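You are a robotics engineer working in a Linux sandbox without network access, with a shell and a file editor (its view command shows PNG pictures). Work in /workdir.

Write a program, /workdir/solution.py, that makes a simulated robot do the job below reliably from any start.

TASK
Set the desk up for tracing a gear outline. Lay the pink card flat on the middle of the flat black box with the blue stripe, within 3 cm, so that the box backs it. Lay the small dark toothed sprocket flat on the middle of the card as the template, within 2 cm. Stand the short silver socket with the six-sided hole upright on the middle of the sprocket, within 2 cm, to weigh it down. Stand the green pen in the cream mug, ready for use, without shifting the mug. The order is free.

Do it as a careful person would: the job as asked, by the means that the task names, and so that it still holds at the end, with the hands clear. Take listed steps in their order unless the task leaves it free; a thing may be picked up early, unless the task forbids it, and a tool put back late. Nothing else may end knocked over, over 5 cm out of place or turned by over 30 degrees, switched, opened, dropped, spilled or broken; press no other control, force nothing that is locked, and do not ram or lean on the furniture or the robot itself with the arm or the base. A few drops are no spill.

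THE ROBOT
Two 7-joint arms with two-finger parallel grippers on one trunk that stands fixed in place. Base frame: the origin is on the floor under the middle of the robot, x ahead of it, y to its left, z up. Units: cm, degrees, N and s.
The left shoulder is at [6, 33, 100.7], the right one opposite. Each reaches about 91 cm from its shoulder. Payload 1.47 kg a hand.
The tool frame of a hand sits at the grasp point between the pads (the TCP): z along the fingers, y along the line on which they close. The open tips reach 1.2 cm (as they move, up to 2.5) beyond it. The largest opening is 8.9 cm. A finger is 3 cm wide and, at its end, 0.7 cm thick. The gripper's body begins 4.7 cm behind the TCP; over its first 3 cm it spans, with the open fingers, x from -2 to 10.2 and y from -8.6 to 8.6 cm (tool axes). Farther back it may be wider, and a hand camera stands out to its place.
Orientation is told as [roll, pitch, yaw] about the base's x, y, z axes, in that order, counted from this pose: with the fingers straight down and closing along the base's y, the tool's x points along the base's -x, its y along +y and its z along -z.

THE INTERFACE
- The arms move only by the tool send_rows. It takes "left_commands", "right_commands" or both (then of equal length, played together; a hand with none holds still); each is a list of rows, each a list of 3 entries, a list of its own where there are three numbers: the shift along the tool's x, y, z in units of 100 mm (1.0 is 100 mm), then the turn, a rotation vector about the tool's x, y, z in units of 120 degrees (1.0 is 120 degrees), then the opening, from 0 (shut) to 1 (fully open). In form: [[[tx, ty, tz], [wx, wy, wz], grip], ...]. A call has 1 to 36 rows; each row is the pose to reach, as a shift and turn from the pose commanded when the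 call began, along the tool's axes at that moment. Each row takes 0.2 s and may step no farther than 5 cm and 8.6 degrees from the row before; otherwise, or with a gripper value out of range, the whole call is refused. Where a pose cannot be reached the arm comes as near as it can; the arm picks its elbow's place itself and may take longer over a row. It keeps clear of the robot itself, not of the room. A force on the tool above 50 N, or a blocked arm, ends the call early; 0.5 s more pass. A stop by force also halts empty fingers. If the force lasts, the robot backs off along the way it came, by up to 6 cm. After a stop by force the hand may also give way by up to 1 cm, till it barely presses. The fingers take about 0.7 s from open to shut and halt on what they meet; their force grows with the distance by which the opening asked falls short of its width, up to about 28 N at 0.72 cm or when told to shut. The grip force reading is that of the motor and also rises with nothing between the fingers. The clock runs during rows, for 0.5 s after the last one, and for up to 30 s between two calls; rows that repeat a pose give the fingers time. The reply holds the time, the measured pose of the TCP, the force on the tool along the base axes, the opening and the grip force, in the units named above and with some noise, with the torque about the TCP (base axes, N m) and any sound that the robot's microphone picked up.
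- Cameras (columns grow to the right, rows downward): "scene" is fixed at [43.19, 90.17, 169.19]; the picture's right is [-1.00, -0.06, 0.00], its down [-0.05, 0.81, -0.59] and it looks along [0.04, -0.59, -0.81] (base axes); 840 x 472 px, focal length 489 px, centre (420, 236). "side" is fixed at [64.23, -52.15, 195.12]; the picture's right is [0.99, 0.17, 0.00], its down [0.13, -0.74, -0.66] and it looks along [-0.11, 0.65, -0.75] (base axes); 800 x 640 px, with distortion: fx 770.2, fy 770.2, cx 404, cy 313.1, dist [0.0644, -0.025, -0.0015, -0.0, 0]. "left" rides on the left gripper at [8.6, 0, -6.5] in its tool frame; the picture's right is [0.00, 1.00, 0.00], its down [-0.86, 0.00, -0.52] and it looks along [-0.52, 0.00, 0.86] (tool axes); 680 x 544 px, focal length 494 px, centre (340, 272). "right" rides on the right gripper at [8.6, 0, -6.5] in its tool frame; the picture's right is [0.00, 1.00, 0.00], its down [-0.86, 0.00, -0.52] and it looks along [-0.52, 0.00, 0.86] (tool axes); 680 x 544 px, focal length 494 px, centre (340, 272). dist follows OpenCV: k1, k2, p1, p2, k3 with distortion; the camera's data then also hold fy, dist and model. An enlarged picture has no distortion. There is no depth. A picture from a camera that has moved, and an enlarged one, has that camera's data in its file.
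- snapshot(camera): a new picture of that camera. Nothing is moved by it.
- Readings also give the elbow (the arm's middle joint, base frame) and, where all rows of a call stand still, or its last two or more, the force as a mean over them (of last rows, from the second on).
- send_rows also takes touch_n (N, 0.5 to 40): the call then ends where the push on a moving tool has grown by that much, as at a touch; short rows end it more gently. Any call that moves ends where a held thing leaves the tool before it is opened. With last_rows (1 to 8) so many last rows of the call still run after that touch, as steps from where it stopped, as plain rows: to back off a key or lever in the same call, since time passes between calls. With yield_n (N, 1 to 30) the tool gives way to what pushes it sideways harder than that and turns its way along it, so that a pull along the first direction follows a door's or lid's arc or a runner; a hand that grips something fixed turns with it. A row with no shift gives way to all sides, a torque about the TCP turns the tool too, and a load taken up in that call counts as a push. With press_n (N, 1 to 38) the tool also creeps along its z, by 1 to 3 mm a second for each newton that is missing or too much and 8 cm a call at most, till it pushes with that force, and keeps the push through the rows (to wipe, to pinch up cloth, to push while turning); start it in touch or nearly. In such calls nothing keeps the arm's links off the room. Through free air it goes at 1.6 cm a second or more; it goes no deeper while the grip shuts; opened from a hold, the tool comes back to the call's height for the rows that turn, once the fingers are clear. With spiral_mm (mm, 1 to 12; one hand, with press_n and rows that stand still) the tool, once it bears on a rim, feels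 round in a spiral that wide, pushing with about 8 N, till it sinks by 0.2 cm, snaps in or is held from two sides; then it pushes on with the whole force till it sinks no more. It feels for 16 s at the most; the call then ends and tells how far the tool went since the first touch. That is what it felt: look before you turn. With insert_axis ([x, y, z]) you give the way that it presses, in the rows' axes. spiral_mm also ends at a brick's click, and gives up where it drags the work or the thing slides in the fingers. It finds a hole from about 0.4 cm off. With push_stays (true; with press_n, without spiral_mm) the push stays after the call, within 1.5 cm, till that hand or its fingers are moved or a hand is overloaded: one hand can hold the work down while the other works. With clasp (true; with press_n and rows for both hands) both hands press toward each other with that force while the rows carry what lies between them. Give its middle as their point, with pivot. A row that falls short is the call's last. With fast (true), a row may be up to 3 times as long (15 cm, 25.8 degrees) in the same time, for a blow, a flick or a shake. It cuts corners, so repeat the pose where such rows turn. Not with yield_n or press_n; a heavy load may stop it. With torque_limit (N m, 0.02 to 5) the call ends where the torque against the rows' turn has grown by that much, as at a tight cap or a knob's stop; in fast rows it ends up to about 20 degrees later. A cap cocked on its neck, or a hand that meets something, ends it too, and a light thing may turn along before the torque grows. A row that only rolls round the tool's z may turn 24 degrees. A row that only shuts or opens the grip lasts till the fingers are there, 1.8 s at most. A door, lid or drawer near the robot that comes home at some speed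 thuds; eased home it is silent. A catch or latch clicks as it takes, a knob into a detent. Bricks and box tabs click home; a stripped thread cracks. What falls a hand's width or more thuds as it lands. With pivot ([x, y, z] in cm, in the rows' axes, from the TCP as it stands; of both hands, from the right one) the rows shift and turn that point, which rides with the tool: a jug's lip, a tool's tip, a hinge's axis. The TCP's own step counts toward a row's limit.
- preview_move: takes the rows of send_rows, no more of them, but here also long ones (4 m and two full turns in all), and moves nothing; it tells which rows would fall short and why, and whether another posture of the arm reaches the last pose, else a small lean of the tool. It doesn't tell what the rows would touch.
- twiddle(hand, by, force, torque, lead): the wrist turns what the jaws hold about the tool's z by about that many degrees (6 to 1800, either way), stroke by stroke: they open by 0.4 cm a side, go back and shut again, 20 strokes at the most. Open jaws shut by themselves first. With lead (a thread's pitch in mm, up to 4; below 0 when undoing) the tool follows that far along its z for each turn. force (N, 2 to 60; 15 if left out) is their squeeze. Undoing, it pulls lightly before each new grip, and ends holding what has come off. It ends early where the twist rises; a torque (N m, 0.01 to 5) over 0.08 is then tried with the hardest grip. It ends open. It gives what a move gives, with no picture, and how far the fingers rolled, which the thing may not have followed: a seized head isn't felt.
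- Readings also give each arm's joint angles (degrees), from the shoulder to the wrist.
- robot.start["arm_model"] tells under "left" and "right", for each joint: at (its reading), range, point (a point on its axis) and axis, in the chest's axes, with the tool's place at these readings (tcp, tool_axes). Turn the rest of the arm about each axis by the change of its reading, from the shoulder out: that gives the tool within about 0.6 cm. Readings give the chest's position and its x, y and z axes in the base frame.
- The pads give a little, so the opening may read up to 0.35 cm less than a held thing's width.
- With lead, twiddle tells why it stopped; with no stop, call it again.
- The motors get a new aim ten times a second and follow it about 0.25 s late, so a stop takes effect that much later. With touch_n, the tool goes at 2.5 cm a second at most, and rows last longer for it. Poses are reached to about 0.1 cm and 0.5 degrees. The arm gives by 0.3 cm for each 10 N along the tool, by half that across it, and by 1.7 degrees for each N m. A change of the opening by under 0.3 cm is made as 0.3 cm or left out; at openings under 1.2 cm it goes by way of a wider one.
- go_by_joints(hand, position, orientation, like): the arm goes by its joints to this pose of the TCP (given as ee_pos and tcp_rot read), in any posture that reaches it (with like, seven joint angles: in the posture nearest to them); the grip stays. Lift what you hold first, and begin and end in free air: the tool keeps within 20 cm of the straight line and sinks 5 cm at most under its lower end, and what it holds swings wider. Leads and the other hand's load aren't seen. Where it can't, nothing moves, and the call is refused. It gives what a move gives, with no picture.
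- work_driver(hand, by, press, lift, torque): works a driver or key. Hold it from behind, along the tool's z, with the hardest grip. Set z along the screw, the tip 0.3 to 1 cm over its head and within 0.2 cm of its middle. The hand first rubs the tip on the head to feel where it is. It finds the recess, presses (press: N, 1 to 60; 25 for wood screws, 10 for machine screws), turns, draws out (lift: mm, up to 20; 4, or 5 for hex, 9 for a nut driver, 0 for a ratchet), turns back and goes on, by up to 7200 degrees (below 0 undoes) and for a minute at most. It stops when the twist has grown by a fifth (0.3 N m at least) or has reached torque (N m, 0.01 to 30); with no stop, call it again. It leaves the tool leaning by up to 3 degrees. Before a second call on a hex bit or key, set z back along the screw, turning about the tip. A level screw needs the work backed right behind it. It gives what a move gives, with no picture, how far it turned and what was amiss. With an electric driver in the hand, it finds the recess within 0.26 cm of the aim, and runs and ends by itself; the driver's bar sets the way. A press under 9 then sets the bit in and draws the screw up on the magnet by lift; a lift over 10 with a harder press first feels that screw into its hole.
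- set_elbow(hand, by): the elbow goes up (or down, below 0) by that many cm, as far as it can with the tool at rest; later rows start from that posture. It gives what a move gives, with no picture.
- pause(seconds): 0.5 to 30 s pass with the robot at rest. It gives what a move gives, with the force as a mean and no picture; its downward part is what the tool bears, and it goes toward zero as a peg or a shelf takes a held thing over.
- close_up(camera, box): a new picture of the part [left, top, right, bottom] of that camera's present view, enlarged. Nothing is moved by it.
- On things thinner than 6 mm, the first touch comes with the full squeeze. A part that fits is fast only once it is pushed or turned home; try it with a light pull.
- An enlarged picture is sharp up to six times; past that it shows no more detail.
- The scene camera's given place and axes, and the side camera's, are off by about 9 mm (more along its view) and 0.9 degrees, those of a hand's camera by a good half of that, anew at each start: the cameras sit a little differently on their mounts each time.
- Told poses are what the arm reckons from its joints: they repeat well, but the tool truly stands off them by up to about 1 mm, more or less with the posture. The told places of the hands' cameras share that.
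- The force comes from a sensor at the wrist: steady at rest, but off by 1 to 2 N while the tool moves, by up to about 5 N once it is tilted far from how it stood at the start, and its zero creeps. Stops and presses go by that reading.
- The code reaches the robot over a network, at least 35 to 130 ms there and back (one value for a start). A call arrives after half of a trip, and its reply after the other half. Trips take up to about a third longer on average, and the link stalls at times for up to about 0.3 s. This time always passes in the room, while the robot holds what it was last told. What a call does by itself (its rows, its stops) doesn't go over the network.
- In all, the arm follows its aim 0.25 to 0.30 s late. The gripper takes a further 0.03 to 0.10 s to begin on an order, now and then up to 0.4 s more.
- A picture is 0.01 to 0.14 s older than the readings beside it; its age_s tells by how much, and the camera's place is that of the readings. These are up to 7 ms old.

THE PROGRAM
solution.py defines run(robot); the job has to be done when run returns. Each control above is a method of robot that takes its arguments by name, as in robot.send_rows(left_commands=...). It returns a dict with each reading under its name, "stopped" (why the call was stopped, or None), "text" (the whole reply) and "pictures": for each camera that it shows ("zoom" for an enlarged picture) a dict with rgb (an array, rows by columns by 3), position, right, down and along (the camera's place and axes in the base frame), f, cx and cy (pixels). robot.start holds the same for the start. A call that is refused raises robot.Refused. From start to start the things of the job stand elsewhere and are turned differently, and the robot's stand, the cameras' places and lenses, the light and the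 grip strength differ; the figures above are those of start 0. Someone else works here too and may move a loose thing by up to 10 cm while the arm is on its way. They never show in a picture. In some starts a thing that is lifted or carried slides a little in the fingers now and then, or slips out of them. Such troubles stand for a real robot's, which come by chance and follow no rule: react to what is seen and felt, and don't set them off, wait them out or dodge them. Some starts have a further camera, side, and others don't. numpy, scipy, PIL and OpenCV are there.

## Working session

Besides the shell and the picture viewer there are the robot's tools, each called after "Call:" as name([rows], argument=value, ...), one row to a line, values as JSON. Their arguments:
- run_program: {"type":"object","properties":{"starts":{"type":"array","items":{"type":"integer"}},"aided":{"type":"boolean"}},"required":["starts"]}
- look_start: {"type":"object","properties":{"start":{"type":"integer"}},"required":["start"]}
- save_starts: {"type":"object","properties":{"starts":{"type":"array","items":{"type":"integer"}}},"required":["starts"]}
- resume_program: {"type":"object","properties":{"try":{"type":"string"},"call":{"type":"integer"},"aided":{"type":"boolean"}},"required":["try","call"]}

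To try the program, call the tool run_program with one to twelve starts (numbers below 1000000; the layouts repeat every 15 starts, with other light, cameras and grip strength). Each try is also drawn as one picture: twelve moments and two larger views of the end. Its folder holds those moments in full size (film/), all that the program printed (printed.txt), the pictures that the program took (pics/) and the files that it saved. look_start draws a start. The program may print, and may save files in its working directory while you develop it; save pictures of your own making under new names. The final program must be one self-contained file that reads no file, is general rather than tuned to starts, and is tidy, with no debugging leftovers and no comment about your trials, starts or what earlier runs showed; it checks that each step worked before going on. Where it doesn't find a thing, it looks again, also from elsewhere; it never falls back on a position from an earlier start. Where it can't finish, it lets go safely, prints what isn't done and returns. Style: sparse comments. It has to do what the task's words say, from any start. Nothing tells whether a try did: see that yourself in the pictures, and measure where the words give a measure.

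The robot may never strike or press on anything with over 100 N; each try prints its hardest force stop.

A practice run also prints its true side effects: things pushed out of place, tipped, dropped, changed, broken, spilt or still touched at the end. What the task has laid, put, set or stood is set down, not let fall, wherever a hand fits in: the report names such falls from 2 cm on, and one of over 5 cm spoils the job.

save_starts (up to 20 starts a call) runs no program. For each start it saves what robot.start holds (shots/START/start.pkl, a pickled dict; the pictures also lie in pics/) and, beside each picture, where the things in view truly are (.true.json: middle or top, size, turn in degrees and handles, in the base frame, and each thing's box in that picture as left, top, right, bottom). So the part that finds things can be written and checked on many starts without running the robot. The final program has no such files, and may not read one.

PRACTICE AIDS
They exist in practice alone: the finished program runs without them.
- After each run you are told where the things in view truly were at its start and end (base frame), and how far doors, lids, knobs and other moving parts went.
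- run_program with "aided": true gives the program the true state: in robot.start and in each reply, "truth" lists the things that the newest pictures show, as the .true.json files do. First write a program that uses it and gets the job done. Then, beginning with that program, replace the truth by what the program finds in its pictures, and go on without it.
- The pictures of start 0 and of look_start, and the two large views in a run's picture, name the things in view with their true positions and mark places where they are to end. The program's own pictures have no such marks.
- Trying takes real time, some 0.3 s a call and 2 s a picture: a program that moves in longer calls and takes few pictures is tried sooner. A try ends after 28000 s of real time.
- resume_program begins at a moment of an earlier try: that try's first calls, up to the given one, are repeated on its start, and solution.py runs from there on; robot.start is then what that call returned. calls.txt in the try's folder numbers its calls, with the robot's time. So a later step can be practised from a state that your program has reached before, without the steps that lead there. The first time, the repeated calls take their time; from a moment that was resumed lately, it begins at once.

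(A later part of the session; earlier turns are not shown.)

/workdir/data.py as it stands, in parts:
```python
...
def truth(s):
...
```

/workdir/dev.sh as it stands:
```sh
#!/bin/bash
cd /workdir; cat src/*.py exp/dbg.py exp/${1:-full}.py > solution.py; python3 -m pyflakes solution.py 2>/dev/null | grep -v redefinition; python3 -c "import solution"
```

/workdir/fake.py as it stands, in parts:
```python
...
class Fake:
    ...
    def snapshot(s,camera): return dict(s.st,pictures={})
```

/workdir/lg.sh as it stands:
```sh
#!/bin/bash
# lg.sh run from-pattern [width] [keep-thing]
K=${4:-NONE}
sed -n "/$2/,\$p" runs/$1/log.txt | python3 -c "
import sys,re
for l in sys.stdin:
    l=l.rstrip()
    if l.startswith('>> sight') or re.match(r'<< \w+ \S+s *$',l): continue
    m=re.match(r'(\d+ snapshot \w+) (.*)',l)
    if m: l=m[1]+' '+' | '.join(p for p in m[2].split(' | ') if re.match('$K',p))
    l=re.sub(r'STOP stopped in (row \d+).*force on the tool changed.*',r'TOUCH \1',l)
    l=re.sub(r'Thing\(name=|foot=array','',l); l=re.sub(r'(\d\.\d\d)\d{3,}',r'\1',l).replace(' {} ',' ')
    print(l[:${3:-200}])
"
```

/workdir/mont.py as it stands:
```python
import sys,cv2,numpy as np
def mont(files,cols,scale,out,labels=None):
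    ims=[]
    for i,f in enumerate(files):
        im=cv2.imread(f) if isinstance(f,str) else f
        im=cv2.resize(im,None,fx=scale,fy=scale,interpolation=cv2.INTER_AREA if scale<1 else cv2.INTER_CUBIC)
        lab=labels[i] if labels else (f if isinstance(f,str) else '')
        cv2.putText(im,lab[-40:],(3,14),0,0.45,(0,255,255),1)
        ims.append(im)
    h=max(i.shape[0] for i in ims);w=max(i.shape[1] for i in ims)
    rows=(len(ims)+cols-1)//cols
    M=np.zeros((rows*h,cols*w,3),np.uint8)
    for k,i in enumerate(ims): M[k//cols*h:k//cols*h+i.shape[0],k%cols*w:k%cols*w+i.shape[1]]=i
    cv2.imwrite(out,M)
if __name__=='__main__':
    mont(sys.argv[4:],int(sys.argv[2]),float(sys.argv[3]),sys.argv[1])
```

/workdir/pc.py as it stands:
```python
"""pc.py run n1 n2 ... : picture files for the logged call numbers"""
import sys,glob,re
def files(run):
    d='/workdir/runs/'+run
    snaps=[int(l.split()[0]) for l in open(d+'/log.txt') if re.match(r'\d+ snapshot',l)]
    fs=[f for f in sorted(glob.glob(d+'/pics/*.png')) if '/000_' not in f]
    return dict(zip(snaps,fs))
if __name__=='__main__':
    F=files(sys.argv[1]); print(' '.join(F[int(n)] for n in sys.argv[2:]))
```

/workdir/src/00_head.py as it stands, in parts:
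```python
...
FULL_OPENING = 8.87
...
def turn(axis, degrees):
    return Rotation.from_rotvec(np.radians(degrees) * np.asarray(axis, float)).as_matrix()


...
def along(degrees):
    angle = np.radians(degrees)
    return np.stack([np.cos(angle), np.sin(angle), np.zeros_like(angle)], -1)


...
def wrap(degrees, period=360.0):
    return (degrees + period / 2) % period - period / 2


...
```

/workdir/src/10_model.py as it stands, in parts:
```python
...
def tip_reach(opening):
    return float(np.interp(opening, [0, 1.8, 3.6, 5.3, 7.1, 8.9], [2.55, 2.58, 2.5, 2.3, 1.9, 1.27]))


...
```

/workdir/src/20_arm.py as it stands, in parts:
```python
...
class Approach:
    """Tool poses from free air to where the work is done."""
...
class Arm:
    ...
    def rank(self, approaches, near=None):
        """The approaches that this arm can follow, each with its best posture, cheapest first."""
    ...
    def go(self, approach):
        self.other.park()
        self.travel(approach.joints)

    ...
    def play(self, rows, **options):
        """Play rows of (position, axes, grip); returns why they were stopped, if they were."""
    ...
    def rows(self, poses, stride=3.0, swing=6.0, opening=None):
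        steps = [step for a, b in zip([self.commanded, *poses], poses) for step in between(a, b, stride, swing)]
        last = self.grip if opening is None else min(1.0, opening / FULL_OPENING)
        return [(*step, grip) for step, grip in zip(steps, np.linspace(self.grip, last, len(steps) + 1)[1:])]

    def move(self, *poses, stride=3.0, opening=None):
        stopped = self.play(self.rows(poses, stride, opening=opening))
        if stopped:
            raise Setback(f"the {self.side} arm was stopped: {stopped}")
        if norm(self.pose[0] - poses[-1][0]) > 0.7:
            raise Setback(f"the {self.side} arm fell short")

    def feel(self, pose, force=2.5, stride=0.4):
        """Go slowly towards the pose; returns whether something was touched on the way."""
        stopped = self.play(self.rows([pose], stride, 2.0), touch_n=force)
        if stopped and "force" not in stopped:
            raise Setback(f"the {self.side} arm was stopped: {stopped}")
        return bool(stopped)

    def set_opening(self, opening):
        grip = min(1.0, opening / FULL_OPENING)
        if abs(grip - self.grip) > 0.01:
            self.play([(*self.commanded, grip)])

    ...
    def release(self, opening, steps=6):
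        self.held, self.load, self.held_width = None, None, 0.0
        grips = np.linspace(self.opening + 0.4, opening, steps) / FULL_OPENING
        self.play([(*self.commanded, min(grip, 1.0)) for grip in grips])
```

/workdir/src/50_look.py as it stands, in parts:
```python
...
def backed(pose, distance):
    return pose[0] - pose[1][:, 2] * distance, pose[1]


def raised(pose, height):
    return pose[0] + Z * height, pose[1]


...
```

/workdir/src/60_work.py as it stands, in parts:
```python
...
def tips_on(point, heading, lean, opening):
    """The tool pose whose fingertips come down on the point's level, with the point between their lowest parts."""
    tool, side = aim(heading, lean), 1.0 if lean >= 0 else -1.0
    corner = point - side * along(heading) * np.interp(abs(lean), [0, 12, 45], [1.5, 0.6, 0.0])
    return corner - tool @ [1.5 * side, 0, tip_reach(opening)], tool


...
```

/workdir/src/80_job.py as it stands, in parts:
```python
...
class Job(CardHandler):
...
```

```bash
cd /workdir && ./lg.sh 014_start3 '^119 ' 230 'sprocket' | head -8; ./lg.sh 014_start3 '^145 ' 190 'sprocket|socket' | head -14; echo ---; for s in 1 4; do ./lg.sh 014_start$s '>> advance socket' 190 socket | grep -B7 -A16 -m1 '!! '; echo; done;  ./lg.sh 014_start2 '>> advance pen' 190 pen | grep -B5 -A12 -m1 '!! '
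```

```text
119 t223.8 send_ right 3 [61.32, -29.08, 90.91] [0.1, 0.0, -156.9] F [-0.1, -0.1, -1.1] op 7.19 20.7 q [-16, 20, 23, 102, -9, 59, -13]
120 t226.1 go_by right 0 [60.87, -3.97, 102.01] [0.1, -0.2, -135.9] F [0.5, -0.5, -0.4] op 0.61 3.2 q [9, 34, 30, 65, -16, 85, -8] STOP stopped (right hand): the held thing left the tool; the commanded pose is now the measured one
!! stack the sprocket slipped
!! advance the sprocket slipped
>> recover
>> note_slip
121 t226.8 send_ right 1 [60.86, -3.94, 102.01] [0.2, -0.3, -135.9] F [0.2, 0.0, 0.1] op 0.0 17.1 q [10, 34, 30, 65, -16, 85, -8]
122 t227.8 send_ right 2 [60.86, -3.94, 102.02] [0.2, -0.3, -135.9] F [-0.1, -0.1, -0.3] op 0.0 16.6 q [10, 34, 30, 65, -16, 85, -8]
145 t252.8 send_ right 6 [60.35, -3.69, 92.01] [-0.1, 0.2, 123.7] F [0.0, 0.1, -0.6] op 7.19 20.5 q [15, 32, 19, 82, -11, 67, 91]
146 t255.7 send_ right 8 {'touch_n': 2.5} [60.35, -3.66, 89.04] [-0.1, 0.2, 123.7] F [0.0, -0.1, -0.8] op 7.19 20.2 q [15, 34, 18, 85, -11, 63, 91]
147 t257.9 send_ right 12 {'touch_n': 2.5} [60.31, -3.65, 88.19] [-0.1, 0.2, 123.7] F [0.0, -0.1, -1.1] op 7.19 20.4 q [15, 34, 18, 86, -11, 62, 92] TOUCH row 8
148 t259.9 send_ right 6 [60.32, -3.63, 88.22] [-0.1, 0.2, 123.4] F [-0.1, 0.0, 0.4] op 8.87 0.1 q [15, 34, 18, 86, -11, 62, 92]
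149 t262.1 send_ right 8 [60.34, -3.62, 102.06] [0.2, -0.1, 123.3] F [-0.1, 0.2, -0.2] op 8.87 0.1 q [17, 31, 18, 67, -9, 83, 90]
150 snapshot right sprocket [60.3, -3.7, 86.5] y69.0 t0 | socket [80.4, 4.6, 83.8] y-49.0 t0
<< sight 0.1s 'sprocket', ([60.46, -3.81, 86.12]), yaw=-13.84, score=0.97)
>> advance socket
>> stack socket sprocket
>> plan_grasp 'socket', ([80.6 ,  4.48, 81.92]), yaw=0.0, score=1.0)
<< plan_grasp 0.7s ('right', 'cost 12.4 z[ 0.66  0.38 -0.64] q[8, 40, 16, 93, -54, -1, 40]')
>> grasp 'socket', ([80.6 ,  4.48, 81.92]), yaw=0.0, score=1.0)
151 t265.4 go_by right 0 [73.24, 0.21, 91.75] [0.3, 50.2, -150.0] F [-0.5, 1.6, 0.8] op 8.87 0.1 q [10, 39, 13, 94, -51, -3, 38]
152 t266.4 send_ right 1 [73.21, 0.19, 91.84] [0.2, 50.2, -150.1] F [-0.5, 1.2, 0.8] op 7.08 0.0 q [10, 39, 13, 94, -51, -2, 38]
---
<< sight 0.1s 'socket', ([77.75,  3.7 , 81.95]), yaw=-10.00, score=0.99)
115 t201.2 send_ left 1 [76.66, 3.71, 88.93] [-0.1, -19.9, 0.1] F [-0.2, -0.3, 0.3] op 7.08 0.1 q [15, 55, 19, 55, -29, 56, -143]
116 t203.5 send_ left 8 {'touch_n': 4.0} [77.87, 3.68, 85.47] [-0.1, -19.8, 0.1] F [-0.1, -0.3, 0.3] op 7.08 0.0 q [16, 61, 18, 50, -29, 55, -144]
117 t205.2 send_ left 1 [77.84, 3.67, 85.43] [0.0, -19.8, 0.0] F [0.5, -0.6, 0.2] op 4.17 27.1 q [16, 61, 18, 50, -29, 54, -144]
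118 t206.3 send_ left 2 [77.84, 3.67, 85.43] [-0.1, -19.8, 0.0] F [-0.2, -0.3, 0.2] op 4.17 26.9 q [16, 61, 18, 50, -29, 54, -144]
119 t207.3 send_ left 2 [77.88, 3.69, 86.42] [-0.1, -19.8, 0.0] F [-0.6, -0.9, -1.7] op 4.17 26.5 q [16, 60, 19, 49, -29, 56, -144]
120 t208.8 send_ left 3 [75.81, 3.72, 92.13] [-0.2, -19.9, 0.1] F [-0.6, -0.2, -0.2] op 0.0 21.1 q [14, 52, 20, 56, -28, 58, -144] STOP stopped in row 3 (left hand): the held thing left the 
!! grasp the socket slipped
!! stack the socket slipped
!! advance the socket slipped
>> recover
>> note_slip
121 t209.7 send_ left 1 [75.81, 3.73, 92.12] [-0.1, -19.8, 0.1] F [-0.2, -0.4, 0.0] op 0.0 21.5 q [14, 52, 20, 56, -28, 58, -144]
122 t210.7 send_ left 2 [75.81, 3.73, 92.12] [-0.1, -19.8, 0.1] F [-0.2, -0.4, -0.1] op 0.0 22.2 q [14, 52, 20, 56, -28, 58, -144]
123 t211.7 send_ left 1 [75.81, 3.73, 92.12] [-0.1, -19.8, 0.1] F [-0.2, -0.4, -0.1] op 0.39 0.1 q [14, 52, 20, 56, -28, 58, -144]
124 t212.9 send_ left 3 [73.76, 3.76, 97.72] [-0.1, -19.8, 0.1] F [-0.1, -0.2, 0.4] op 0.39 0.2 q [14, 45, 21, 59, -27, 62, -144]
>> advance socket
>> search socket
125 t217.6 go_by left 0 [64.65, 0.56, 105.02] [-2.1, 38.2, 172.4] F [-0.1, -1.0, 0.3] op 0.39 0.1 q [20, 16, 14, 98, -36, 38, 49]
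126 t218.6 go_by left 0 [66.36, 3.73, 106.54] [0.2, 43.2, 180.0] F [0.3, -0.6, 0.4] op 0.39 0.0 q [20, 14, 11, 100, -41, 35, 57]
127 t220.0 send_ left 1 [66.37, 3.74, 106.54] [0.2, 43.2, 180.0] F [-0.1, -0.9, 0.3] op 8.88 0.0 q [20, 14, 11, 100, -41, 35, 57]
128 snapshot left socket [75.7, 1.1, 83.8] y86.0 t0
<< sight 0.1s 'socket', ([75.73,  1.16, 81.95]), yaw=19.99, score=1.0)
<< search 0.3s 'socket', ([75.73,  1.16, 81.95]), yaw=19.99, score=1.0)

<< sight 0.1s 'socket', ([66.76, 23.24, 81.95]), yaw=7.49, score=0.92)
127 t219.3 send_ left 1 [66.46, 23.34, 88.81] [0.1, 9.9, 165.1] F [-0.3, 0.0, -0.3] op 7.07 0.0 q [-9, 26, 20, 100, -11, 46, 1]
128 t221.6 send_ left 8 {'touch_n': 4.0} [67.1, 23.14, 85.29] [0.1, 9.9, 165.1] F [-0.4, 0.0, -0.2] op 7.07 0.1 q [-8, 30, 19, 100, -12, 42, 2]
129 t223.3 send_ left 1 [67.09, 23.13, 85.3] [0.1, 10.0, 165.1] F [-0.4, -0.1, -0.1] op 4.16 28.1 q [-8, 30, 19, 100, -12, 42, 2]
130 t224.4 send_ left 2 [67.09, 23.13, 85.3] [0.1, 10.0, 165.1] F [-0.5, -0.2, -0.4] op 4.16 27.7 q [-8, 30, 19, 100, -12, 42, 2]
131 t225.4 send_ left 2 [67.07, 23.11, 86.26] [0.1, 10.0, 165.1] F [-0.2, -0.1, -2.4] op 4.16 27.7 q [-8, 29, 20, 100, -12, 43, 2]
132 t226.8 send_ left 3 [66.1, 23.42, 92.28] [-0.1, 10.0, 165.1] F [-0.4, 0.0, -0.1] op 0.0 5.5 q [-9, 23, 21, 99, -9, 50, 0] STOP stopped in row 3 (left hand): the held thing left the tool;
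!! grasp the socket slipped
!! stack the socket slipped
!! advance the socket slipped
>> recover
>> note_slip
133 t227.6 send_ left 1 [66.1, 23.41, 92.28] [-0.1, 9.9, 165.1] F [-0.3, 0.3, -0.4] op 0.0 22.5 q [-9, 23, 21, 99, -9, 50, 0]
134 t228.6 send_ left 2 [66.1, 23.41, 92.28] [-0.1, 9.9, 165.1] F [-0.2, 0.2, -0.5] op 0.0 22.4 q [-9, 23, 21, 99, -9, 50, 0]
135 t229.9 send_ left 1 [66.1, 23.42, 92.28] [-0.1, 9.9, 165.1] F [-0.4, 0.1, -0.3] op 0.4 0.0 q [-9, 23, 21, 99, -9, 50, 0]
>> advance socket
>> search socket
136 t232.2 go_by left 0 [62.34, 21.51, 107.94] [0.2, 31.1, -149.9] F [-0.9, -0.1, -0.9] op 0.4 0.0 q [5, 3, 15, 104, -29, 55, 62]
137 t233.6 send_ left 1 [62.35, 21.5, 107.93] [0.2, 31.1, -149.9] F [-0.6, -0.1, -0.8] op 8.87 0.0 q [5, 3, 15, 104, -29, 55, 62]
138 snapshot left socket [66.0, 22.7, 83.8] y55.0 t0
<< sight 0.1s 'socket', ([66.12, 22.72, 81.95]), yaw=-10.00, score=1.0)
<< search 0.4s 'socket', ([66.12, 22.72, 81.95]), yaw=-10.00, score=1.0)
>> advance socket
>> stack socket sprocket

31 t57.8 send_ left 1 [46.88, 3.96, 84.58] [0.1, 0.1, -80.7] F [-0.4, -0.1, 0.4] op 3.6 0.0 q [19, 16, 17, 119, -6, 46, 139]
32 t59.0 send_ left 1 [46.89, 3.96, 84.58] [0.1, 0.1, -80.4] F [-0.3, -0.2, 0.2] op 1.24 27.7 q [19, 16, 17, 119, -6, 46, 140]
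33 t60.0 send_ left 2 [46.89, 3.96, 84.58] [0.1, 0.1, -80.4] F [-0.3, -0.1, 0.2] op 1.24 28.2 q [19, 16, 17, 119, -6, 46, 140]
34 t61.0 send_ left 2 [46.86, 3.98, 85.63] [0.0, 0.1, -80.4] F [-0.6, -0.2, 0.2] op 1.24 28.1 q [19, 14, 17, 119, -6, 47, 139]
35 t62.0 send_ left 3 [46.8, 3.98, 91.56] [0.1, 0.1, -80.4] F [-0.1, 0.2, 0.0] op 0.0 22.7 q [19, 9, 18, 115, -4, 56, 138] STOP stopped in row 3 (left hand): the held thing left the tool; th
!! grasp the pen slipped
!! stand_pen the pen slipped
!! advance the pen slipped
>> recover
>> note_slip
36 t62.8 send_ left 1 [46.78, 3.99, 91.56] [0.1, 0.1, -80.4] F [-0.3, -0.1, 0.3] op 0.0 22.8 q [19, 9, 18, 115, -4, 56, 138]
37 t63.8 send_ left 2 [46.78, 3.98, 91.56] [0.1, 0.1, -80.4] F [-0.2, -0.1, 0.3] op 0.0 23.2 q [19, 9, 18, 115, -4, 56, 138]
38 t64.8 send_ left 1 [46.78, 3.98, 91.56] [0.1, 0.1, -80.4] F [-0.1, 0.1, 0.6] op 0.4 0.0 q [19, 9, 18, 115, -4, 56, 138]
>> advance pen
39 t67.4 go_by left 0 [46.76, 23.45, 111.5] [0.0, 30.8, -120.0] F [1.3, -0.4, 0.3] op 0.4 0.0 q [14, -16, 13, 114, -28, 81, 92]
40 t68.8 send_ left 1 [46.77, 23.47, 111.43] [0.1, 30.8, -120.0] F [0.9, -0.3, 0.2] op 8.88 0.1 q [14, -16, 13, 114, -28, 81, 92]
41 snapshot left pen [47.2, -0.3, 82.6] y-81.0 t90
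<< sight 0.1s 'mug', ([49.04, 26.9 , 81.98]), yaw=55.0, score=0.98)Traceback (most recent call last):
  File "<string>", line 10, in <module>
    print(l[:190])
    ~~~~~^^^^^^^^^
BrokenPipeError: [Errno 32] Broken pipe
```

```bash
cd /workdir && python3 mont.py /tmp/m.png 3 0.8 $(python3 pc.py 014_start2 127 141 172) $(python3 pc.py 014_start3 112 126 142)
```

```text
(no output)
```

View /tmp/m.png

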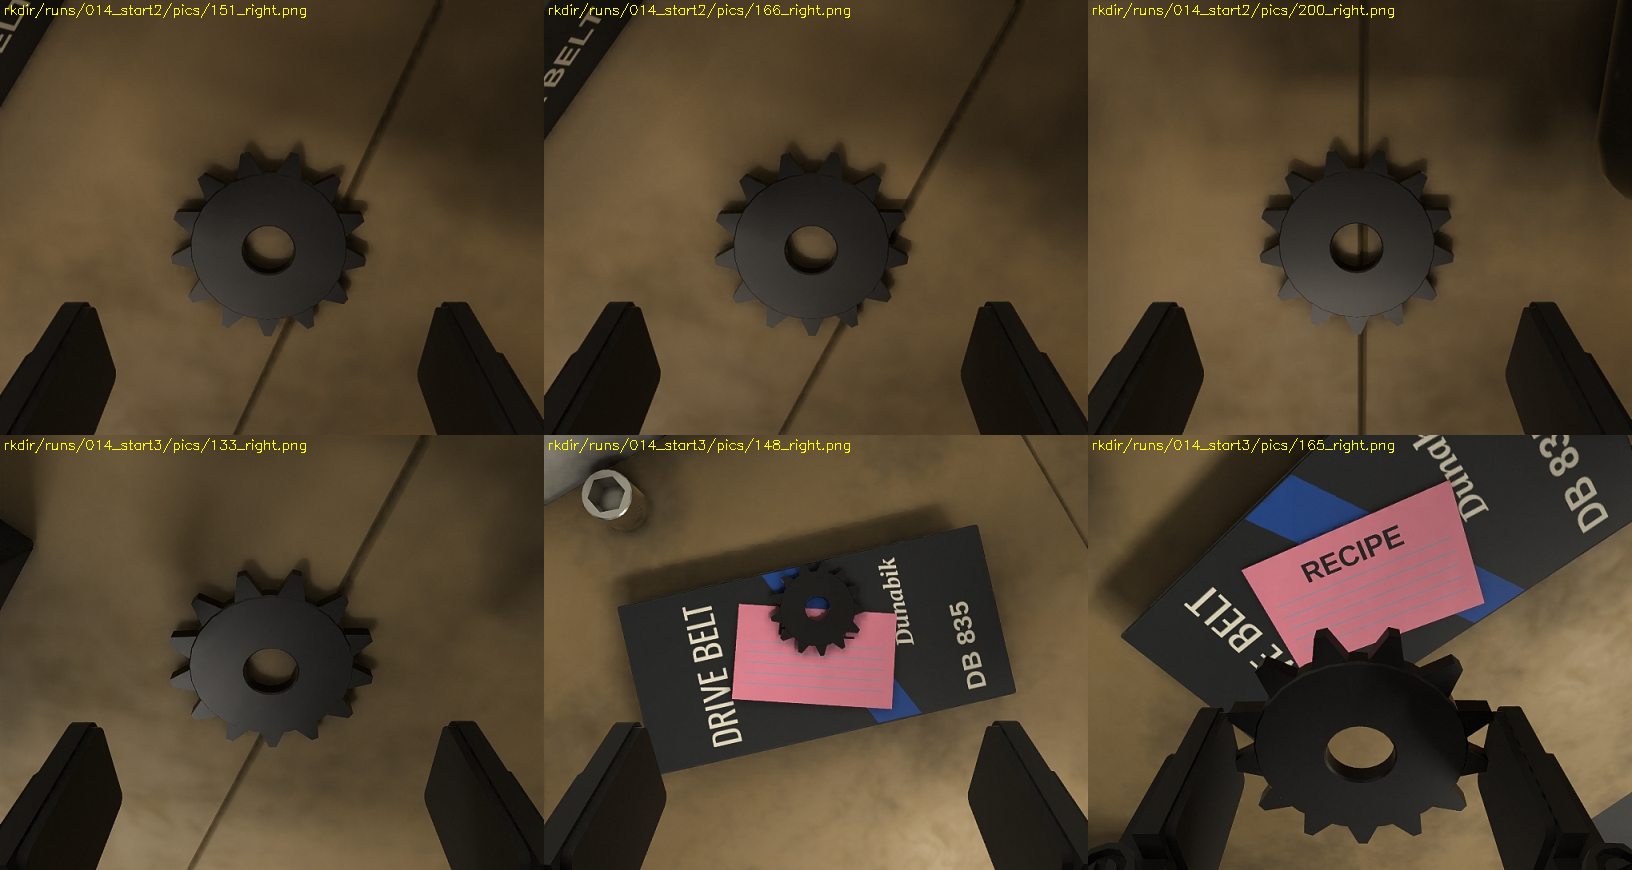

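```bash
cd /workdir && for r in 013_start1 013_start4 013_start0; do echo == $r; ./lg.sh $r '>> stack sprocket' 200 'sprocket|socket' 2>/dev/null | grep -B9 -A3 'left the\|left t' | head -50; done; echo; grep -h "op 7\.[0-9]* [12][0-9]" runs/01[34]*/log.txt | wc -l
```

```text
== 013_start1
<< sight 0.0s 'socket', ([77.48,  3.65, 81.96]), yaw=29.99, score=0.68)
117 t194.6 send_ left 2 [76.28, 3.63, 89.25] [0.2, -20.0, 0.0] F [-0.2, -0.8, 0.6] op 7.08 0.0 q [15, 54, 19, 56, -29, 55, -143]
118 snapshot left sprocket [55.6, -16.6, 86.5] y153.0 t0 | socket [77.8, 3.6, 83.8] y89.0 t0
<< sight 0.1s 'socket', ([77.7 ,  3.7 , 81.96]), yaw=30.0, score=0.80)
119 t195.6 send_ left 1 [76.55, 3.71, 88.81] [0.2, -20.0, 0.0] F [-0.1, -0.6, 0.6] op 7.08 0.0 q [15, 55, 19, 55, -29, 56, -143]
120 t197.8 send_ left 8 {'touch_n': 4.0} [77.82, 3.72, 85.5] [0.2, -20.0, 0.0] F [0.1, -0.2, 0.4] op 7.08 0.1 q [16, 61, 18, 50, -29, 54, -144]
121 t199.1 send_ left 1 [77.8, 3.7, 85.5] [0.2, -20.0, 0.0] F [-0.2, -0.3, 0.3] op 4.17 26.9 q [16, 61, 18, 50, -29, 54, -144]
122 t200.1 send_ left 2 [77.8, 3.7, 85.5] [0.2, -20.0, 0.0] F [-0.2, -0.3, 0.2] op 4.17 26.7 q [16, 61, 18, 50, -29, 54, -144]
123 t201.1 send_ left 2 [77.78, 3.72, 86.39] [0.1, -20.0, 0.0] F [-0.4, -0.2, -1.4] op 4.17 27.2 q [16, 60, 19, 50, -29, 55, -144]
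124 t202.7 send_ left 3 [75.78, 3.75, 92.19] [0.1, -20.1, 0.0] F [0.0, -0.2, 0.5] op 0.0 15.0 q [14, 51, 20, 56, -28, 58, -143] STOP stopped in row 3 (left hand): the held thing left the tool; the com
!! grasp the left arm was stopped: stopped in row 3 (left hand): the held thing left the tool; the commanded pose is now the measured one
!! stack the left arm was stopped: stopped in row 3 (left hand): the held thing left the tool; the commanded pose is now the measured one
>> recover
125 t203.5 send_ left 3 [75.2, 3.82, 93.64] [0.1, -19.9, 0.0] F [0.3, -0.4, 0.0] op 0.0 15.7 q [14, 49, 20, 58, -28, 59, -143] STOP stopped in row 1 (left hand): the held thing left the tool; the comm
!! recover the left arm was stopped: stopped in row 1 (left hand): the held thing left the tool; the commanded pose is now the measured one
Traceback (most recent call last):
  File "solution.py", line 1526, in again
    try: return f(*a)
--
    ~~~~~~~~~~^^^^^^^^^^^^^^
  File "solution.py", line 1506, in g
    try: r=f(self,*a,**k)
           ~^^^^^^^^^^^^^
  File "solution.py", line 1245, in grasp
    arm.move(backed(raised(pose, 1.0), 6.0), stride=2.0)
    ~~~~~~~~^^^^^^^^^^^^^^^^^^^^^^^^^^^^^^^^^^^^^^^^^^^^
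  File "solution.py", line 528, in move
    raise Setback(f"the {self.side} arm was stopped: {stopped}")
<run_path>.Setback: the left arm was stopped: stopped in row 3 (left hand): the held thing left the tool; the commanded pose is now the measured one

During handling of the above exception, another exception occurred:

--
                                  ~~~~~~~~~~~^^
  File "solution.py", line 1506, in g
    try: r=f(self,*a,**k)
           ~^^^^^^^^^^^^^
  File "solution.py", line 1475, in recover
    arm.move(raised(arm.pose, 11.0) if arm.held else backed(arm.pose, 6.0), stride=2.0)
    ~~~~~~~~^^^^^^^^^^^^^^^^^^^^^^^^^^^^^^^^^^^^^^^^^^^^^^^^^^^^^^^^^^^^^^^^^^^^^^^^^^^
  File "solution.py", line 528, in move
    raise Setback(f"the {self.side} arm was stopped: {stopped}")
<run_path>.Setback: the left arm was stopped: stopped in row 1 (left hand): the held thing left the tool; the commanded pose is now the measured one

== 013_start4
137 t228.2 send_ right 1 [42.28, -16.28, 83.9] [-0.1, 0.3, 137.9] F [-0.2, -0.4, 0.1] op 8.84 0.1 q [6, -2, 18, 142, 0, 39, 67]
138 t230.0 send_ right 1 [42.29, -16.28, 83.9] [-0.2, 0.3, 137.9] F [-0.4, -0.6, 0.4] op 7.2 27.9 q [6, -2, 18, 142, 0, 39, 67]
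139 t231.0 send_ right 2 [42.3, -16.28, 83.9] [-0.2, 0.3, 137.9] F [0.3, -0.4, 0.2] op 7.2 27.5 q [6, -2, 18, 142, 0, 39, 67]
140 t232.0 send_ right 2 [42.29, -16.22, 84.84] [-0.2, 0.3, 137.9] F [-0.1, -0.2, -1.1] op 7.2 28.1 q [6, -3, 18, 142, 1, 41, 66]
141 t233.3 send_ right 3 [42.29, -16.23, 90.87] [-0.2, 0.3, 137.9] F [-0.2, -0.2, -1.4] op 7.2 27.6 q [7, -10, 18, 137, 3, 52, 64]
142 t235.7 go_by right 0 [62.76, -8.35, 102.04] [0.3, 0.1, 123.3] F [-0.1, -0.3, -1.1] op 7.2 28.0 q [13, 31, 16, 66, -8, 84, 84]
143 snapshot right sprocket [62.4, -7.8, 100.4] y-70.0 t1 | socket [66.7, 23.3, 83.8] y70.0 t0
<< sight 0.1s 'card', ([62.81, -8.53, 85.96]), yaw=109.5, score=0.81)
>> set_down
144 t238.3 send_ right 7 [62.74, -8.55, 89.23] [0.2, -0.3, 123.4] F [-1.3, -0.5, 4.8] op 0.0 22.2 q [12, 34, 15, 84, -9, 64, 85] STOP stopped in row 7 (right hand): the held thing left the tool; the c
!! set_down the right arm was stopped: stopped in row 7 (right hand): the held thing left the tool; the commanded pose is now the measured one
!! stack the right arm was stopped: stopped in row 7 (right hand): the held thing left the tool; the commanded pose is now the measured one
>> recover
145 t239.6 send_ right 3 [62.76, -8.54, 93.75] [0.0, -0.1, 123.4] F [-0.2, -0.2, 0.8] op 0.0 21.8 q [12, 31, 15, 80, -8, 70, 84] STOP stopped in row 3 (right hand): the held thing left the tool; the c
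!! recover the right arm was stopped: stopped in row 3 (right hand): the held thing left the tool; the commanded pose is now the measured one
Traceback (most recent call last):
  File "solution.py", line 1526, in again
    try: return f(*a)
--
    ~~~~~~~~~~~~~^^^^^^^^^^^^^^^^^^^^^^^^^^^^^^^^^^^^^^^^^^^^^^^^^^^^^^^^^^^^^^^^^^^^^^^^^^^^^^^
  File "solution.py", line 1506, in g
    try: r=f(self,*a,**k)
           ~^^^^^^^^^^^^^
  File "solution.py", line 1250, in set_down
    arm.move(half_way, above, stride=2.0)
    ~~~~~~~~^^^^^^^^^^^^^^^^^^^^^^^^^^^^^
  File "solution.py", line 528, in move
    raise Setback(f"the {self.side} arm was stopped: {stopped}")
<run_path>.Setback: the right arm was stopped: stopped in row 7 (right hand): the held thing left the tool; the commanded pose is now the measured one

During handling of the above exception, another exception occurred:

--
                                  ~~~~~~~~~~~^^
  File "solution.py", line 1506, in g
    try: r=f(self,*a,**k)
           ~^^^^^^^^^^^^^
  File "solution.py", line 1475, in recover
    arm.move(raised(arm.pose, 11.0) if arm.held else backed(arm.pose, 6.0), stride=2.0)
    ~~~~~~~~^^^^^^^^^^^^^^^^^^^^^^^^^^^^^^^^^^^^^^^^^^^^^^^^^^^^^^^^^^^^^^^^^^^^^^^^^^^
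  File "solution.py", line 528, in move
    raise Setback(f"the {self.side} arm was stopped: {stopped}")
<run_path>.Setback: the right arm was stopped: stopped in row 3 (right hand): the held thing left the tool; the commanded pose is now the measured one

== 013_start0

65
```

```bash
cd /workdir && ./lg.sh 014_start2 '^184 ' 200 'sprocket' | head -50; for r in runs/01[34]*; do echo $r; grep -A1 'plan_grasp.*sprocket' $r/log.txt | grep '<<' | cut -c1-100; done
```

```text
184 snapshot right sprocket [71.3, -30.7, 82.3] y-42.0 t0
<< sight 0.1s 'sprocket', ([ 71.13, -30.78,  81.98]), yaw=-12.69, score=0.98)
!! grasp the sprocket has moved
!! stack the sprocket has moved
!! advance the sprocket has moved
>> recover
>> advance sprocket
>> stack sprocket card
>> plan_grasp 'sprocket', ([ 71.13, -30.78,  81.98]), yaw=-12.69, score=0.98)
<< plan_grasp 0.3s ('right', 'cost 7.8 z[ 0.26  0.01 -0.97] q[-9, 21, 13, 99, -7, 45, 5]')
>> grasp 'sprocket', ([ 71.13, -30.78,  81.98]), yaw=-12.69, score=0.98)
185 t253.8 go_by right 0 [68.54, -30.71, 93.86] [0.1, 14.9, -178.8] F [0.0, 0.3, 0.1] op 8.88 0.1 q [-8, 21, 12, 99, -7, 45, 5]
186 t255.4 send_ right 1 [68.55, -30.82, 93.85] [0.1, 14.9, -178.8] F [-0.2, 0.6, -0.4] op 8.88 0.0 q [-8, 21, 12, 99, -7, 45, 5]
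187 snapshot right sprocket [71.3, -30.7, 82.3] y-42.0 t0
<< sight 0.1s 'sprocket', ([ 70.91, -30.71,  81.98]), yaw=-13.84, score=0.96)
188 t256.7 send_ right 2 [69.87, -30.73, 88.1] [0.0, 14.9, 180.0] F [-0.3, 0.6, -0.2] op 8.88 0.1 q [-7, 28, 10, 99, -8, 39, 8]
189 snapshot right sprocket [71.3, -30.7, 82.3] y-42.0 t0
<< sight 0.1s 'sprocket', ([ 70.88, -30.57,  81.98]), yaw=-14.42, score=0.91)
190 t258.0 send_ right 3 [70.87, -30.58, 84.6] [0.0, 14.9, 179.4] F [-0.3, 0.3, 0.4] op 8.88 0.0 q [-6, 33, 9, 98, -10, 35, 9]
191 t260.0 send_ right 8 {'touch_n': 2.5} [70.86, -30.54, 83.55] [0.0, 14.9, 179.5] F [-0.1, 0.3, 0.3] op 8.88 0.3 q [-6, 34, 9, 98, -10, 34, 9] TOUCH row 7
192 t260.8 send_ right 1 [70.81, -30.66, 84.22] [0.0, 14.9, 179.5] F [0.0, 0.8, -0.3] op 8.88 0.0 q [-6, 33, 9, 98, -10, 35, 9]
193 t262.3 send_ right 1 [70.94, -30.59, 84.58] [0.2, 15.3, 179.4] F [-0.3, 0.4, 5.1] op 7.03 26.0 q [-6, 33, 9, 98, -10, 35, 9]
194 t263.3 send_ right 2 [70.94, -30.59, 84.58] [0.2, 15.3, 179.4] F [-0.4, 0.3, 5.0] op 7.03 26.2 q [-6, 33, 9, 98, -10, 35, 9]
195 t265.0 send_ right 2 [70.96, -30.51, 85.32] [0.0, 14.9, 179.4] F [-0.4, 0.1, 0.8] op 0.0 22.1 q [-6, 32, 9, 97, -9, 36, 9] STOP stopped in row 2 (right hand): the held thing left the tool; the com
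!! grasp the sprocket slipped
!! stack the sprocket slipped
!! advance the sprocket slipped
>> recover
>> note_slip
196 t265.8 send_ right 1 [70.98, -30.5, 85.32] [0.0, 14.9, 179.4] F [-0.2, 0.2, 0.2] op 0.0 22.0 q [-6, 32, 9, 97, -9, 36, 9]
197 t266.8 send_ right 2 [70.99, -30.5, 85.32] [0.0, 15.0, 179.4] F [-0.2, 0.2, 0.1] op 0.0 22.6 q [-6, 32, 9, 97, -9, 36, 9]
198 t268.3 send_ right 1 [70.99, -30.52, 85.36] [0.0, 15.0, 179.4] F [0.2, -0.3, 1.8] op 0.36 0.0 q [-6, 32, 9, 97, -9, 36, 9]
199 t269.7 send_ right 4 [69.4, -30.48, 91.09] [0.0, 15.0, 179.4] F [0.0, 0.5, -0.1] op 0.36 0.1 q [-6, 25, 10, 99, -8, 42, 8]
>> advance sprocket
>> search sprocket
200 t271.8 go_by right 0 [67.0, -30.42, 107.93] [0.0, 30.9, -179.9] F [-0.6, 0.7, -0.3] op 0.36 0.1 q [-8, 4, 11, 106, -3, 39, 5]
201 t274.3 send_ right 1 [67.0, -30.52, 108.0] [0.0, 30.9, -179.9] F [-0.7, 0.8, 0.1] op 8.88 0.1 q [-8, 4, 11, 106, -3, 39, 4]
202 snapshot right sprocket [71.6, -31.1, 82.3] y-44.0 t0
<< sight 0.1s 'sprocket', ([ 71.63, -31.12,  81.98]), yaw=10.38, score=0.93)
<< search 0.3s 'sprocket', ([ 71.63, -31.12,  81.98]), yaw=10.38, score=0.93)
>> advance sprocket
>> stack sprocket card
>> plan_grasp 'sprocket', ([ 71.63, -31.12,  81.98]), yaw=10.38, score=0.93)
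<< plan_grasp 0.3s ('right', 'cost 8.1 z[ 0.26 -0.02 -0.97] q[-7, 22, 11, 98, -8, 46, 11]')
>> grasp 'sprocket', ([ 71.63, -31.12,  81.98]), yaw=10.38, score=0.93)
203 t276.0 go_by right 0 [69.06, -31.03, 93.84] [-0.2, 15.0, 176.5] F [0.3, 0.4, -0.3] op 8.88 0.0 q [-6, 22, 10, 98, -7, 46, 10]
204 t276.8 send_ right 1 [69.03, -30.95, 93.86] [0.0, 15.1, 176.5] F [-0.2, 0.3, 0.1] op 8.88 0.0 q [-6, 22, 10, 98, -7, 46, 10]
205 snapshot right sprocket [71.6, -31.1, 82.3] y-44.0 t0
<< sight 0.1s 'sprocket', ([ 71.23, -30.95,  81.98]), yaw=10.38, score=0.73)
206 t277.9 send_ right 2 [70.37, -30.86, 88.55] [0.0, 15.9, 176.6] F [1.3, 0.6, 5.3] op 8.88 0.0 q [-5, 28, 9, 99, -9, 38, 12]
runs/013_start0
runs/013_start1
<< plan_grasp 0.5s ('right', 'cost 3.2 z[ 0.  0. -1.] q[-52, -50, 52, 146, 39, 75, 114]')
runs/013_start13
<< plan_grasp 0.2s None
<< plan_grasp 0.2s ('right', 'cost 8.4 z[ 0.23  0.11 -0.97] q[12, 47, 2, 58, 2, 61, -13]')
<< plan_grasp 1.2s ('left', 'cost 4.0 z[ 0.08 -0.25 -0.97] q[-2, 9, 36, 117, 6, 44, -43]')
runs/013_start4
<< plan_grasp 0.6s ('right', 'cost 1.7 z[ 0.  0. -1.] q[-2, -13, 26, 134, 7, 58, 6]')
<< plan_grasp 0.6s ('right', 'cost 1.6 z[ 0.  0. -1.] q[5, -12, 19, 134, 5, 58, 64]')
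runs/014_start0
<< plan_grasp 0.4s ('left', 'cost 1.7 z[ 0.  0. -1.] q[15, 48, 22, 54, -16, 80, 29]')
runs/014_start1
<< plan_grasp 0.7s ('right', 'cost 3.2 z[ 0.  0. -1.] q[-52, -50, 52, 146, 39, 74, 114]')
runs/014_start2
<< plan_grasp 0.9s ('right', 'cost 3.9 z[ 0.24  0.1  -0.97] q[-8, 15, 17, 108, -1, 43, -13]')
<< plan_grasp 0.8s ('right', 'cost 2.8 z[ 0.24  0.1  -0.97] q[-8, 15, 17, 109, -1, 43, -13]')
<< plan_grasp 0.8s ('right', 'cost 2.8 z[ 0.23  0.11 -0.97] q[-10, 16, 19, 107, -1, 44, -16]')
<< plan_grasp 0.7s ('right', 'cost 2.8 z[ 0.23  0.12 -0.97] q[-10, 19, 19, 104, -2, 45, -18]')
<< plan_grasp 0.8s ('right', 'cost 2.9 z[ 0.26 -0.   -0.97] q[-4, 21, 14, 99, -10, 46, 14]')
<< plan_grasp 0.8s ('right', 'cost 2.8 z[ 0.26 -0.   -0.97] q[-3, 21, 13, 100, -10, 45, 14]')
<< plan_grasp 0.3s ('right', 'cost 7.8 z[ 0.26  0.01 -0.97] q[-9, 21, 13, 99, -7, 45, 5]')
<< plan_grasp 0.3s ('right', 'cost 8.1 z[ 0.26 -0.02 -0.97] q[-7, 22, 11, 98, -8, 46, 11]')
runs/014_start3
<< plan_grasp 0.4s ('right', 'cost 2.1 z[ 0.  0. -1.] q[-16, 20, 24, 98, -9, 64, -14]')
<< plan_grasp 0.4s ('right', 'cost 1.8 z[ 0.  0. -1.] q[12, 38, 22, 65, -13, 80, 82]')
runs/014_start4
<< plan_grasp 0.6s ('right', 'cost 1.8 z[ 0.  0. -1.] q[2, -13, 23, 134, 6, 58, 8]')
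```

```bash
cd /workdir && cat > exp/s1.py <<'EOF'
def tru(job,key='thirteen-tooth sprocket'):
    job.robot.snapshot(camera='scene'); t=job.robot.truth[key]; return np.array(t['centre']),t['yaw'],t['tilt']
def setup(robot):
    job=Job(robot); r=job.room; r.level=81.95; r.front=25; r.back=85; r.clutter=cKDTree([[0,0,-100]]); return job
def trial(job,arm,phase,clear,lean=0,dx=0.0,grip=0.0,press=False,h0=-157):
    c,yaw,_=tru(job)
    head=yaw+phase; head+=round((h0-head)/(360/13))*360/13
    foot=np.array([c[0],c[1],81.95])+along(head)*dx
    pose=tips_on(foot+Z*clear,head,lean,7.2)
    ap=arm.rank([Approach([backed(pose,4),pose],FULL_OPENING,('','desk'))])[0]
    arm.go(ap); arm.set_opening(FULL_OPENING)
    rise=clear+(tip_reach(7.2)-tip_reach(8.87))*-pose[1][2,2]
    arm.move(raised(pose,1.0-rise),stride=1.5)
    arm.feel(raised(pose,-rise-.6),stride=.2); zt=arm.pose[0][2]
    pose=raised(pose,zt+rise-pose[0][2])
    arm.move(pose)
    arm.play([(*arm.commanded,grip)]); arm.play([(*arm.commanded,grip)]*2)
    F=arm.readings[arm.side+'_ft_force'][2]; op=arm.opening; z0=arm.pose[0][2]; ff=arm.readings[arm.side+'_finger_force']
    up=raised(pose,1.5); arm.move(up,stride=.5); out=[]
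    for k in range(4):
        c,y,t=tru(job); out.append('%.2f/%d'%(arm.pose[0][2]-c[2],t))
        if arm.opening<5: break
        a=(up[0]+[3,0,0],up[1]); b=(up[0]+[0,3,0],turn(Z,8)@up[1])
        arm.play(arm.rows([a,up,b,up]*4,3.1,8.2))
        job.robot.pause(seconds=3)
    print('ph %.1f cl %.2f lean %d dx %.1f grip %.2f: Fz %.1f op %.2f ff %.0f dz %.2f'%(phase,clear,lean,dx,grip,F,op,ff,z0-zt),*out,'LOST' if arm.opening<5 else 'op %.2f'%arm.opening)
    if arm.opening>5: arm.feel(raised(pose,-.6),stride=.2)
    arm.release(FULL_OPENING); arm.move(backed(pose,4))
@guarded
def run(robot):
    job=setup(robot); arm=job.arms[1]
    q=90/13
    for phase,clear in((0,.06),(q,.06),(0,-.08),(q,-.08),(q,-.2),(q,.15)):
        try: trial(job,arm,phase,clear)
        except Setback as e: print(e); arm.set_opening(FULL_OPENING); arm.move(raised(arm.pose,4))
EOF
./dev.sh s1
```

```text
(no output)
```

Call:
run_program(starts=[3], aided=true)

```text
start 3: the program ran to its end; ended at 212 s after 119 calls; force stops 0; side effects: none; picture: runs/015_start3/film.png
truly, at the start (base frame, cm): index card middle [39.5, -17.6, 82.1], turned -86.0 degrees; drive belt box middle [60.7, -3.9, 84.0], turned -17.0 degrees; thirteen-tooth sprocket middle [61.6, -28.9, 82.3], turned 37.0 degrees; socket middle [80.4, 4.6, 83.8], turned -49.0 degrees; pen middle [33.9, -2.1, 82.5], turned -125.0 degrees; mug middle [57.9, 35.6, 86.7], turned -173.0 degrees
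truly, at the end (base frame, cm): index card middle [39.5, -17.6, 82.1], turned -86.0 degrees; drive belt box middle [60.7, -3.9, 84.0], turned -17.0 degrees; thirteen-tooth sprocket middle [63.6, -27.6, 82.3], turned 51.0 degrees; socket middle [80.4, 4.6, 83.8], turned -49.0 degrees; pen middle [33.9, -2.1, 82.5], turned -125.0 degrees; mug middle [57.9, 35.6, 86.7], turned -173.0 degrees; radio middle [72.2, -50.0, 91.6], turned -90.0 degrees
truly, parts that move: key cabinet door turns from 0 (shut) to 105 (open) degrees: 0 at the start, 0 to 0 on the way, 0 at the end; radio volume knob turns from 0 (shut) to 270 (open) degrees: 0 at the start, 0 to 0 on the way, 0 at the end; radio tuning knob turns from 0 (shut) to 270 (open) degrees: 0 at the start, 0 to 0 on the way, 0 at the end
ph 0.0 cl 0.06 lean 0 dx 0.0 grip 0.00: Fz 0.0 op 7.19 ff 21 dz 0.65 1.66/0 1.66/0 3.06/0 LOST
ph 6.9 cl 0.06 lean 0 dx 0.0 grip 0.00: Fz -0.2 op 7.25 ff 21 dz 0.67 1.68/0 1.63/0 1.67/0 1.70/0 op 7.19
ph 0.0 cl -0.08 lean 0 dx 0.0 grip 0.00: Fz 0.1 op 7.19 ff 21 dz 0.56 1.63/0 1.64/0 3.13/0 LOST
ph 6.9 cl -0.08 lean 0 dx 0.0 grip 0.00: Fz 2.6 op 7.25 ff 21 dz 0.60 1.61/0 1.61/0 1.67/0 1.97/0 op 7.16
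ph 6.9 cl -0.20 lean 0 dx 0.0 grip 0.00: Fz 3.1 op 7.16 ff 20 dz 0.61 1.54/0 1.58/0 2.01/0 2.83/0 LOST
ph 6.9 cl 0.15 lean 0 dx 0.0 grip 0.00: Fz -0.1 op 7.25 ff 20 dz 0.70 1.75/0 1.71/0 3.22/0 LOST
```

```bash
cd /workdir && python3 - <<'EOF'
s=open('exp/s1.py').read()
s=s.replace("def trial(job,arm,phase,clear,lean=0,dx=0.0,grip=0.0,press=False,h0=-157):","def trial(job,arm,phase,clear,lean=0,dx=0.0,grip=0.0,shake=1,h0=-157,N=7,pics=False):")
a=s.index("    for k in range(4):"); b=s.index("    print('ph")
s=s[:a]+'''    for k in range(N):
        c,y,t=tru(job); L=(c-arm.pose[0])@arm.pose[1]; out.append('[%.1f %.1f %.2f y%d t%d o%.2f]'%(*L,wrap(y-head,360/13),t,arm.opening))
        if pics: job.robot.snapshot(camera=arm.side)
        if arm.opening<5: break
        a=(up[0]+[3,0,0],up[1]); b=(up[0]+[0,3,0],turn(Z,8)@up[1])
        if shake: arm.play(arm.rows([a,up,b,up]*(2 if shake==1 else 1),3.1/shake,8.2/shake))
        else: job.robot.pause(seconds=6)
'''+s[b:]
s=s.replace("print('ph %.1f cl","print('shake',shake,'ph %.1f cl")
a=s.index("    for phase,clear in(")
s=s[:a]+'''    for k in(dict(phase=0,shake=0),dict(phase=0,shake=1,pics=True),dict(phase=q,shake=0),dict(phase=q,shake=1,N=12),dict(phase=q,shake=4,N=10)):
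        try: trial(job,arm,clear=.04,**k)
        except Setback as e: print(e); arm.set_opening(FULL_OPENING); arm.move(raised(arm.pose,4))
'''
open('exp/s1.py','w').write(s)
EOF
./dev.sh s1
```

```text
(no output)
```

Call:
run_program(starts=[3], aided=true)

```text
start 3: the program ran to its end; ended at 216 s after 124 calls; force stops 0; side effects: none; picture: runs/016_start3/film.png
truly, at the start (base frame, cm): index card middle [39.5, -17.6, 82.1], turned -86.0 degrees; drive belt box middle [60.7, -3.9, 84.0], turned -17.0 degrees; thirteen-tooth sprocket middle [61.6, -28.9, 82.3], turned 37.0 degrees; socket middle [80.4, 4.6, 83.8], turned -49.0 degrees; pen middle [33.9, -2.1, 82.5], turned -125.0 degrees; mug middle [57.9, 35.6, 86.7], turned -173.0 degrees
truly, at the end (base frame, cm): index card middle [39.5, -17.6, 82.1], turned -86.0 degrees; drive belt box middle [60.7, -3.9, 84.0], turned -17.0 degrees; thirteen-tooth sprocket middle [65.6, -29.0, 82.3], turned 48.0 degrees; socket middle [80.4, 4.6, 83.8], turned -49.0 degrees; pen middle [33.9, -2.1, 82.5], turned -125.0 degrees; mug middle [57.9, 35.6, 86.7], turned -173.0 degrees; radio middle [72.2, -50.0, 91.6], turned -90.0 degrees
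truly, parts that move: key cabinet door turns from 0 (shut) to 105 (open) degrees: 0 at the start, 0 to 0 on the way, 0 at the end; radio volume knob turns from 0 (shut) to 270 (open) degrees: 0 at the start, 0 to 0 on the way, 0 at the end; radio tuning knob turns from 0 (shut) to 270 (open) degrees: 0 at the start, 0 to 0 on the way, 0 at the end
shake 0 ph 0.0 cl 0.04 lean 0 dx 0.0 grip 0.00: Fz 0.0 op 7.19 ff 21 dz 0.65 [0.0 -0.1 1.58 y0 t0 o7.19] [-0.0 -0.0 1.58 y0 t0 o7.19] [-0.0 -0.0 1.58 y0 t0 o7.19] [-0.0 -0.0 1.58 y0 t0 o7.19] [-0.0 -0.0 1.58 y0 t0 o7.19] [-0.0 -0.0 1.58 y0 t0 o7.19] [-0.0 -0.0 1.58 y0 t0 o7.19] op 7.19
shake 1 ph 0.0 cl 0.04 lean 0 dx 0.0 grip 0.00: Fz -0.2 op 7.19 ff 21 dz 0.61 [0.0 -0.0 1.75 y0 t0 o7.19] [0.0 -0.0 1.75 y0 t0 o7.19] [0.0 -0.1 1.74 y0 t0 o7.19] [0.0 -0.0 1.72 y0 t0 o7.19] [-0.0 -0.1 1.72 y0 t0 o7.19] [-0.0 -0.1 1.71 y0 t0 o7.19] [-0.0 0.0 1.77 y0 t0 o7.19] op 7.19
shake 0 ph 6.9 cl 0.04 lean 0 dx 0.0 grip 0.00: Fz 0.0 op 7.25 ff 21 dz 0.64 [0.1 -0.1 1.69 y-6 t0 o7.25] [0.1 -0.1 1.69 y-6 t0 o7.25] [0.1 -0.1 1.69 y-6 t0 o7.25] [0.1 -0.1 1.69 y-6 t0 o7.25] [0.1 -0.1 1.69 y-6 t0 o7.25] [0.1 -0.1 1.69 y-6 t0 o7.25] [0.1 -0.1 1.69 y-6 t0 o7.25] op 7.25
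shake 1 ph 6.9 cl 0.04 lean 0 dx 0.0 grip 0.00: Fz 0.5 op 7.25 ff 21 dz 0.65 [0.1 -0.0 1.69 y-5 t0 o7.25] [0.1 -0.0 1.75 y-5 t0 o7.25] [0.1 0.0 1.67 y-5 t0 o7.25] [0.1 -0.1 1.76 y-1 t0 o7.16] [0.7 3.5 3.14 y0 t0 o0.00] LOST
shake 4 ph 6.9 cl 0.04 lean 0 dx 0.0 grip 0.00: Fz -0.1 op 7.25 ff 21 dz 0.65 [0.1 -0.1 1.55 y-6 t0 o7.25] [0.0 -0.0 1.60 y-6 t0 o7.25] [0.0 -0.1 1.59 y-5 t0 o7.25] [0.0 -0.1 1.58 y-6 t0 o7.25] [0.0 -0.1 1.67 y-1 t0 o7.16] [-0.0 -0.1 1.69 y-1 t0 o7.16] [-1.0 -0.2 3.11 y-1 t0 o0.00] LOST
```

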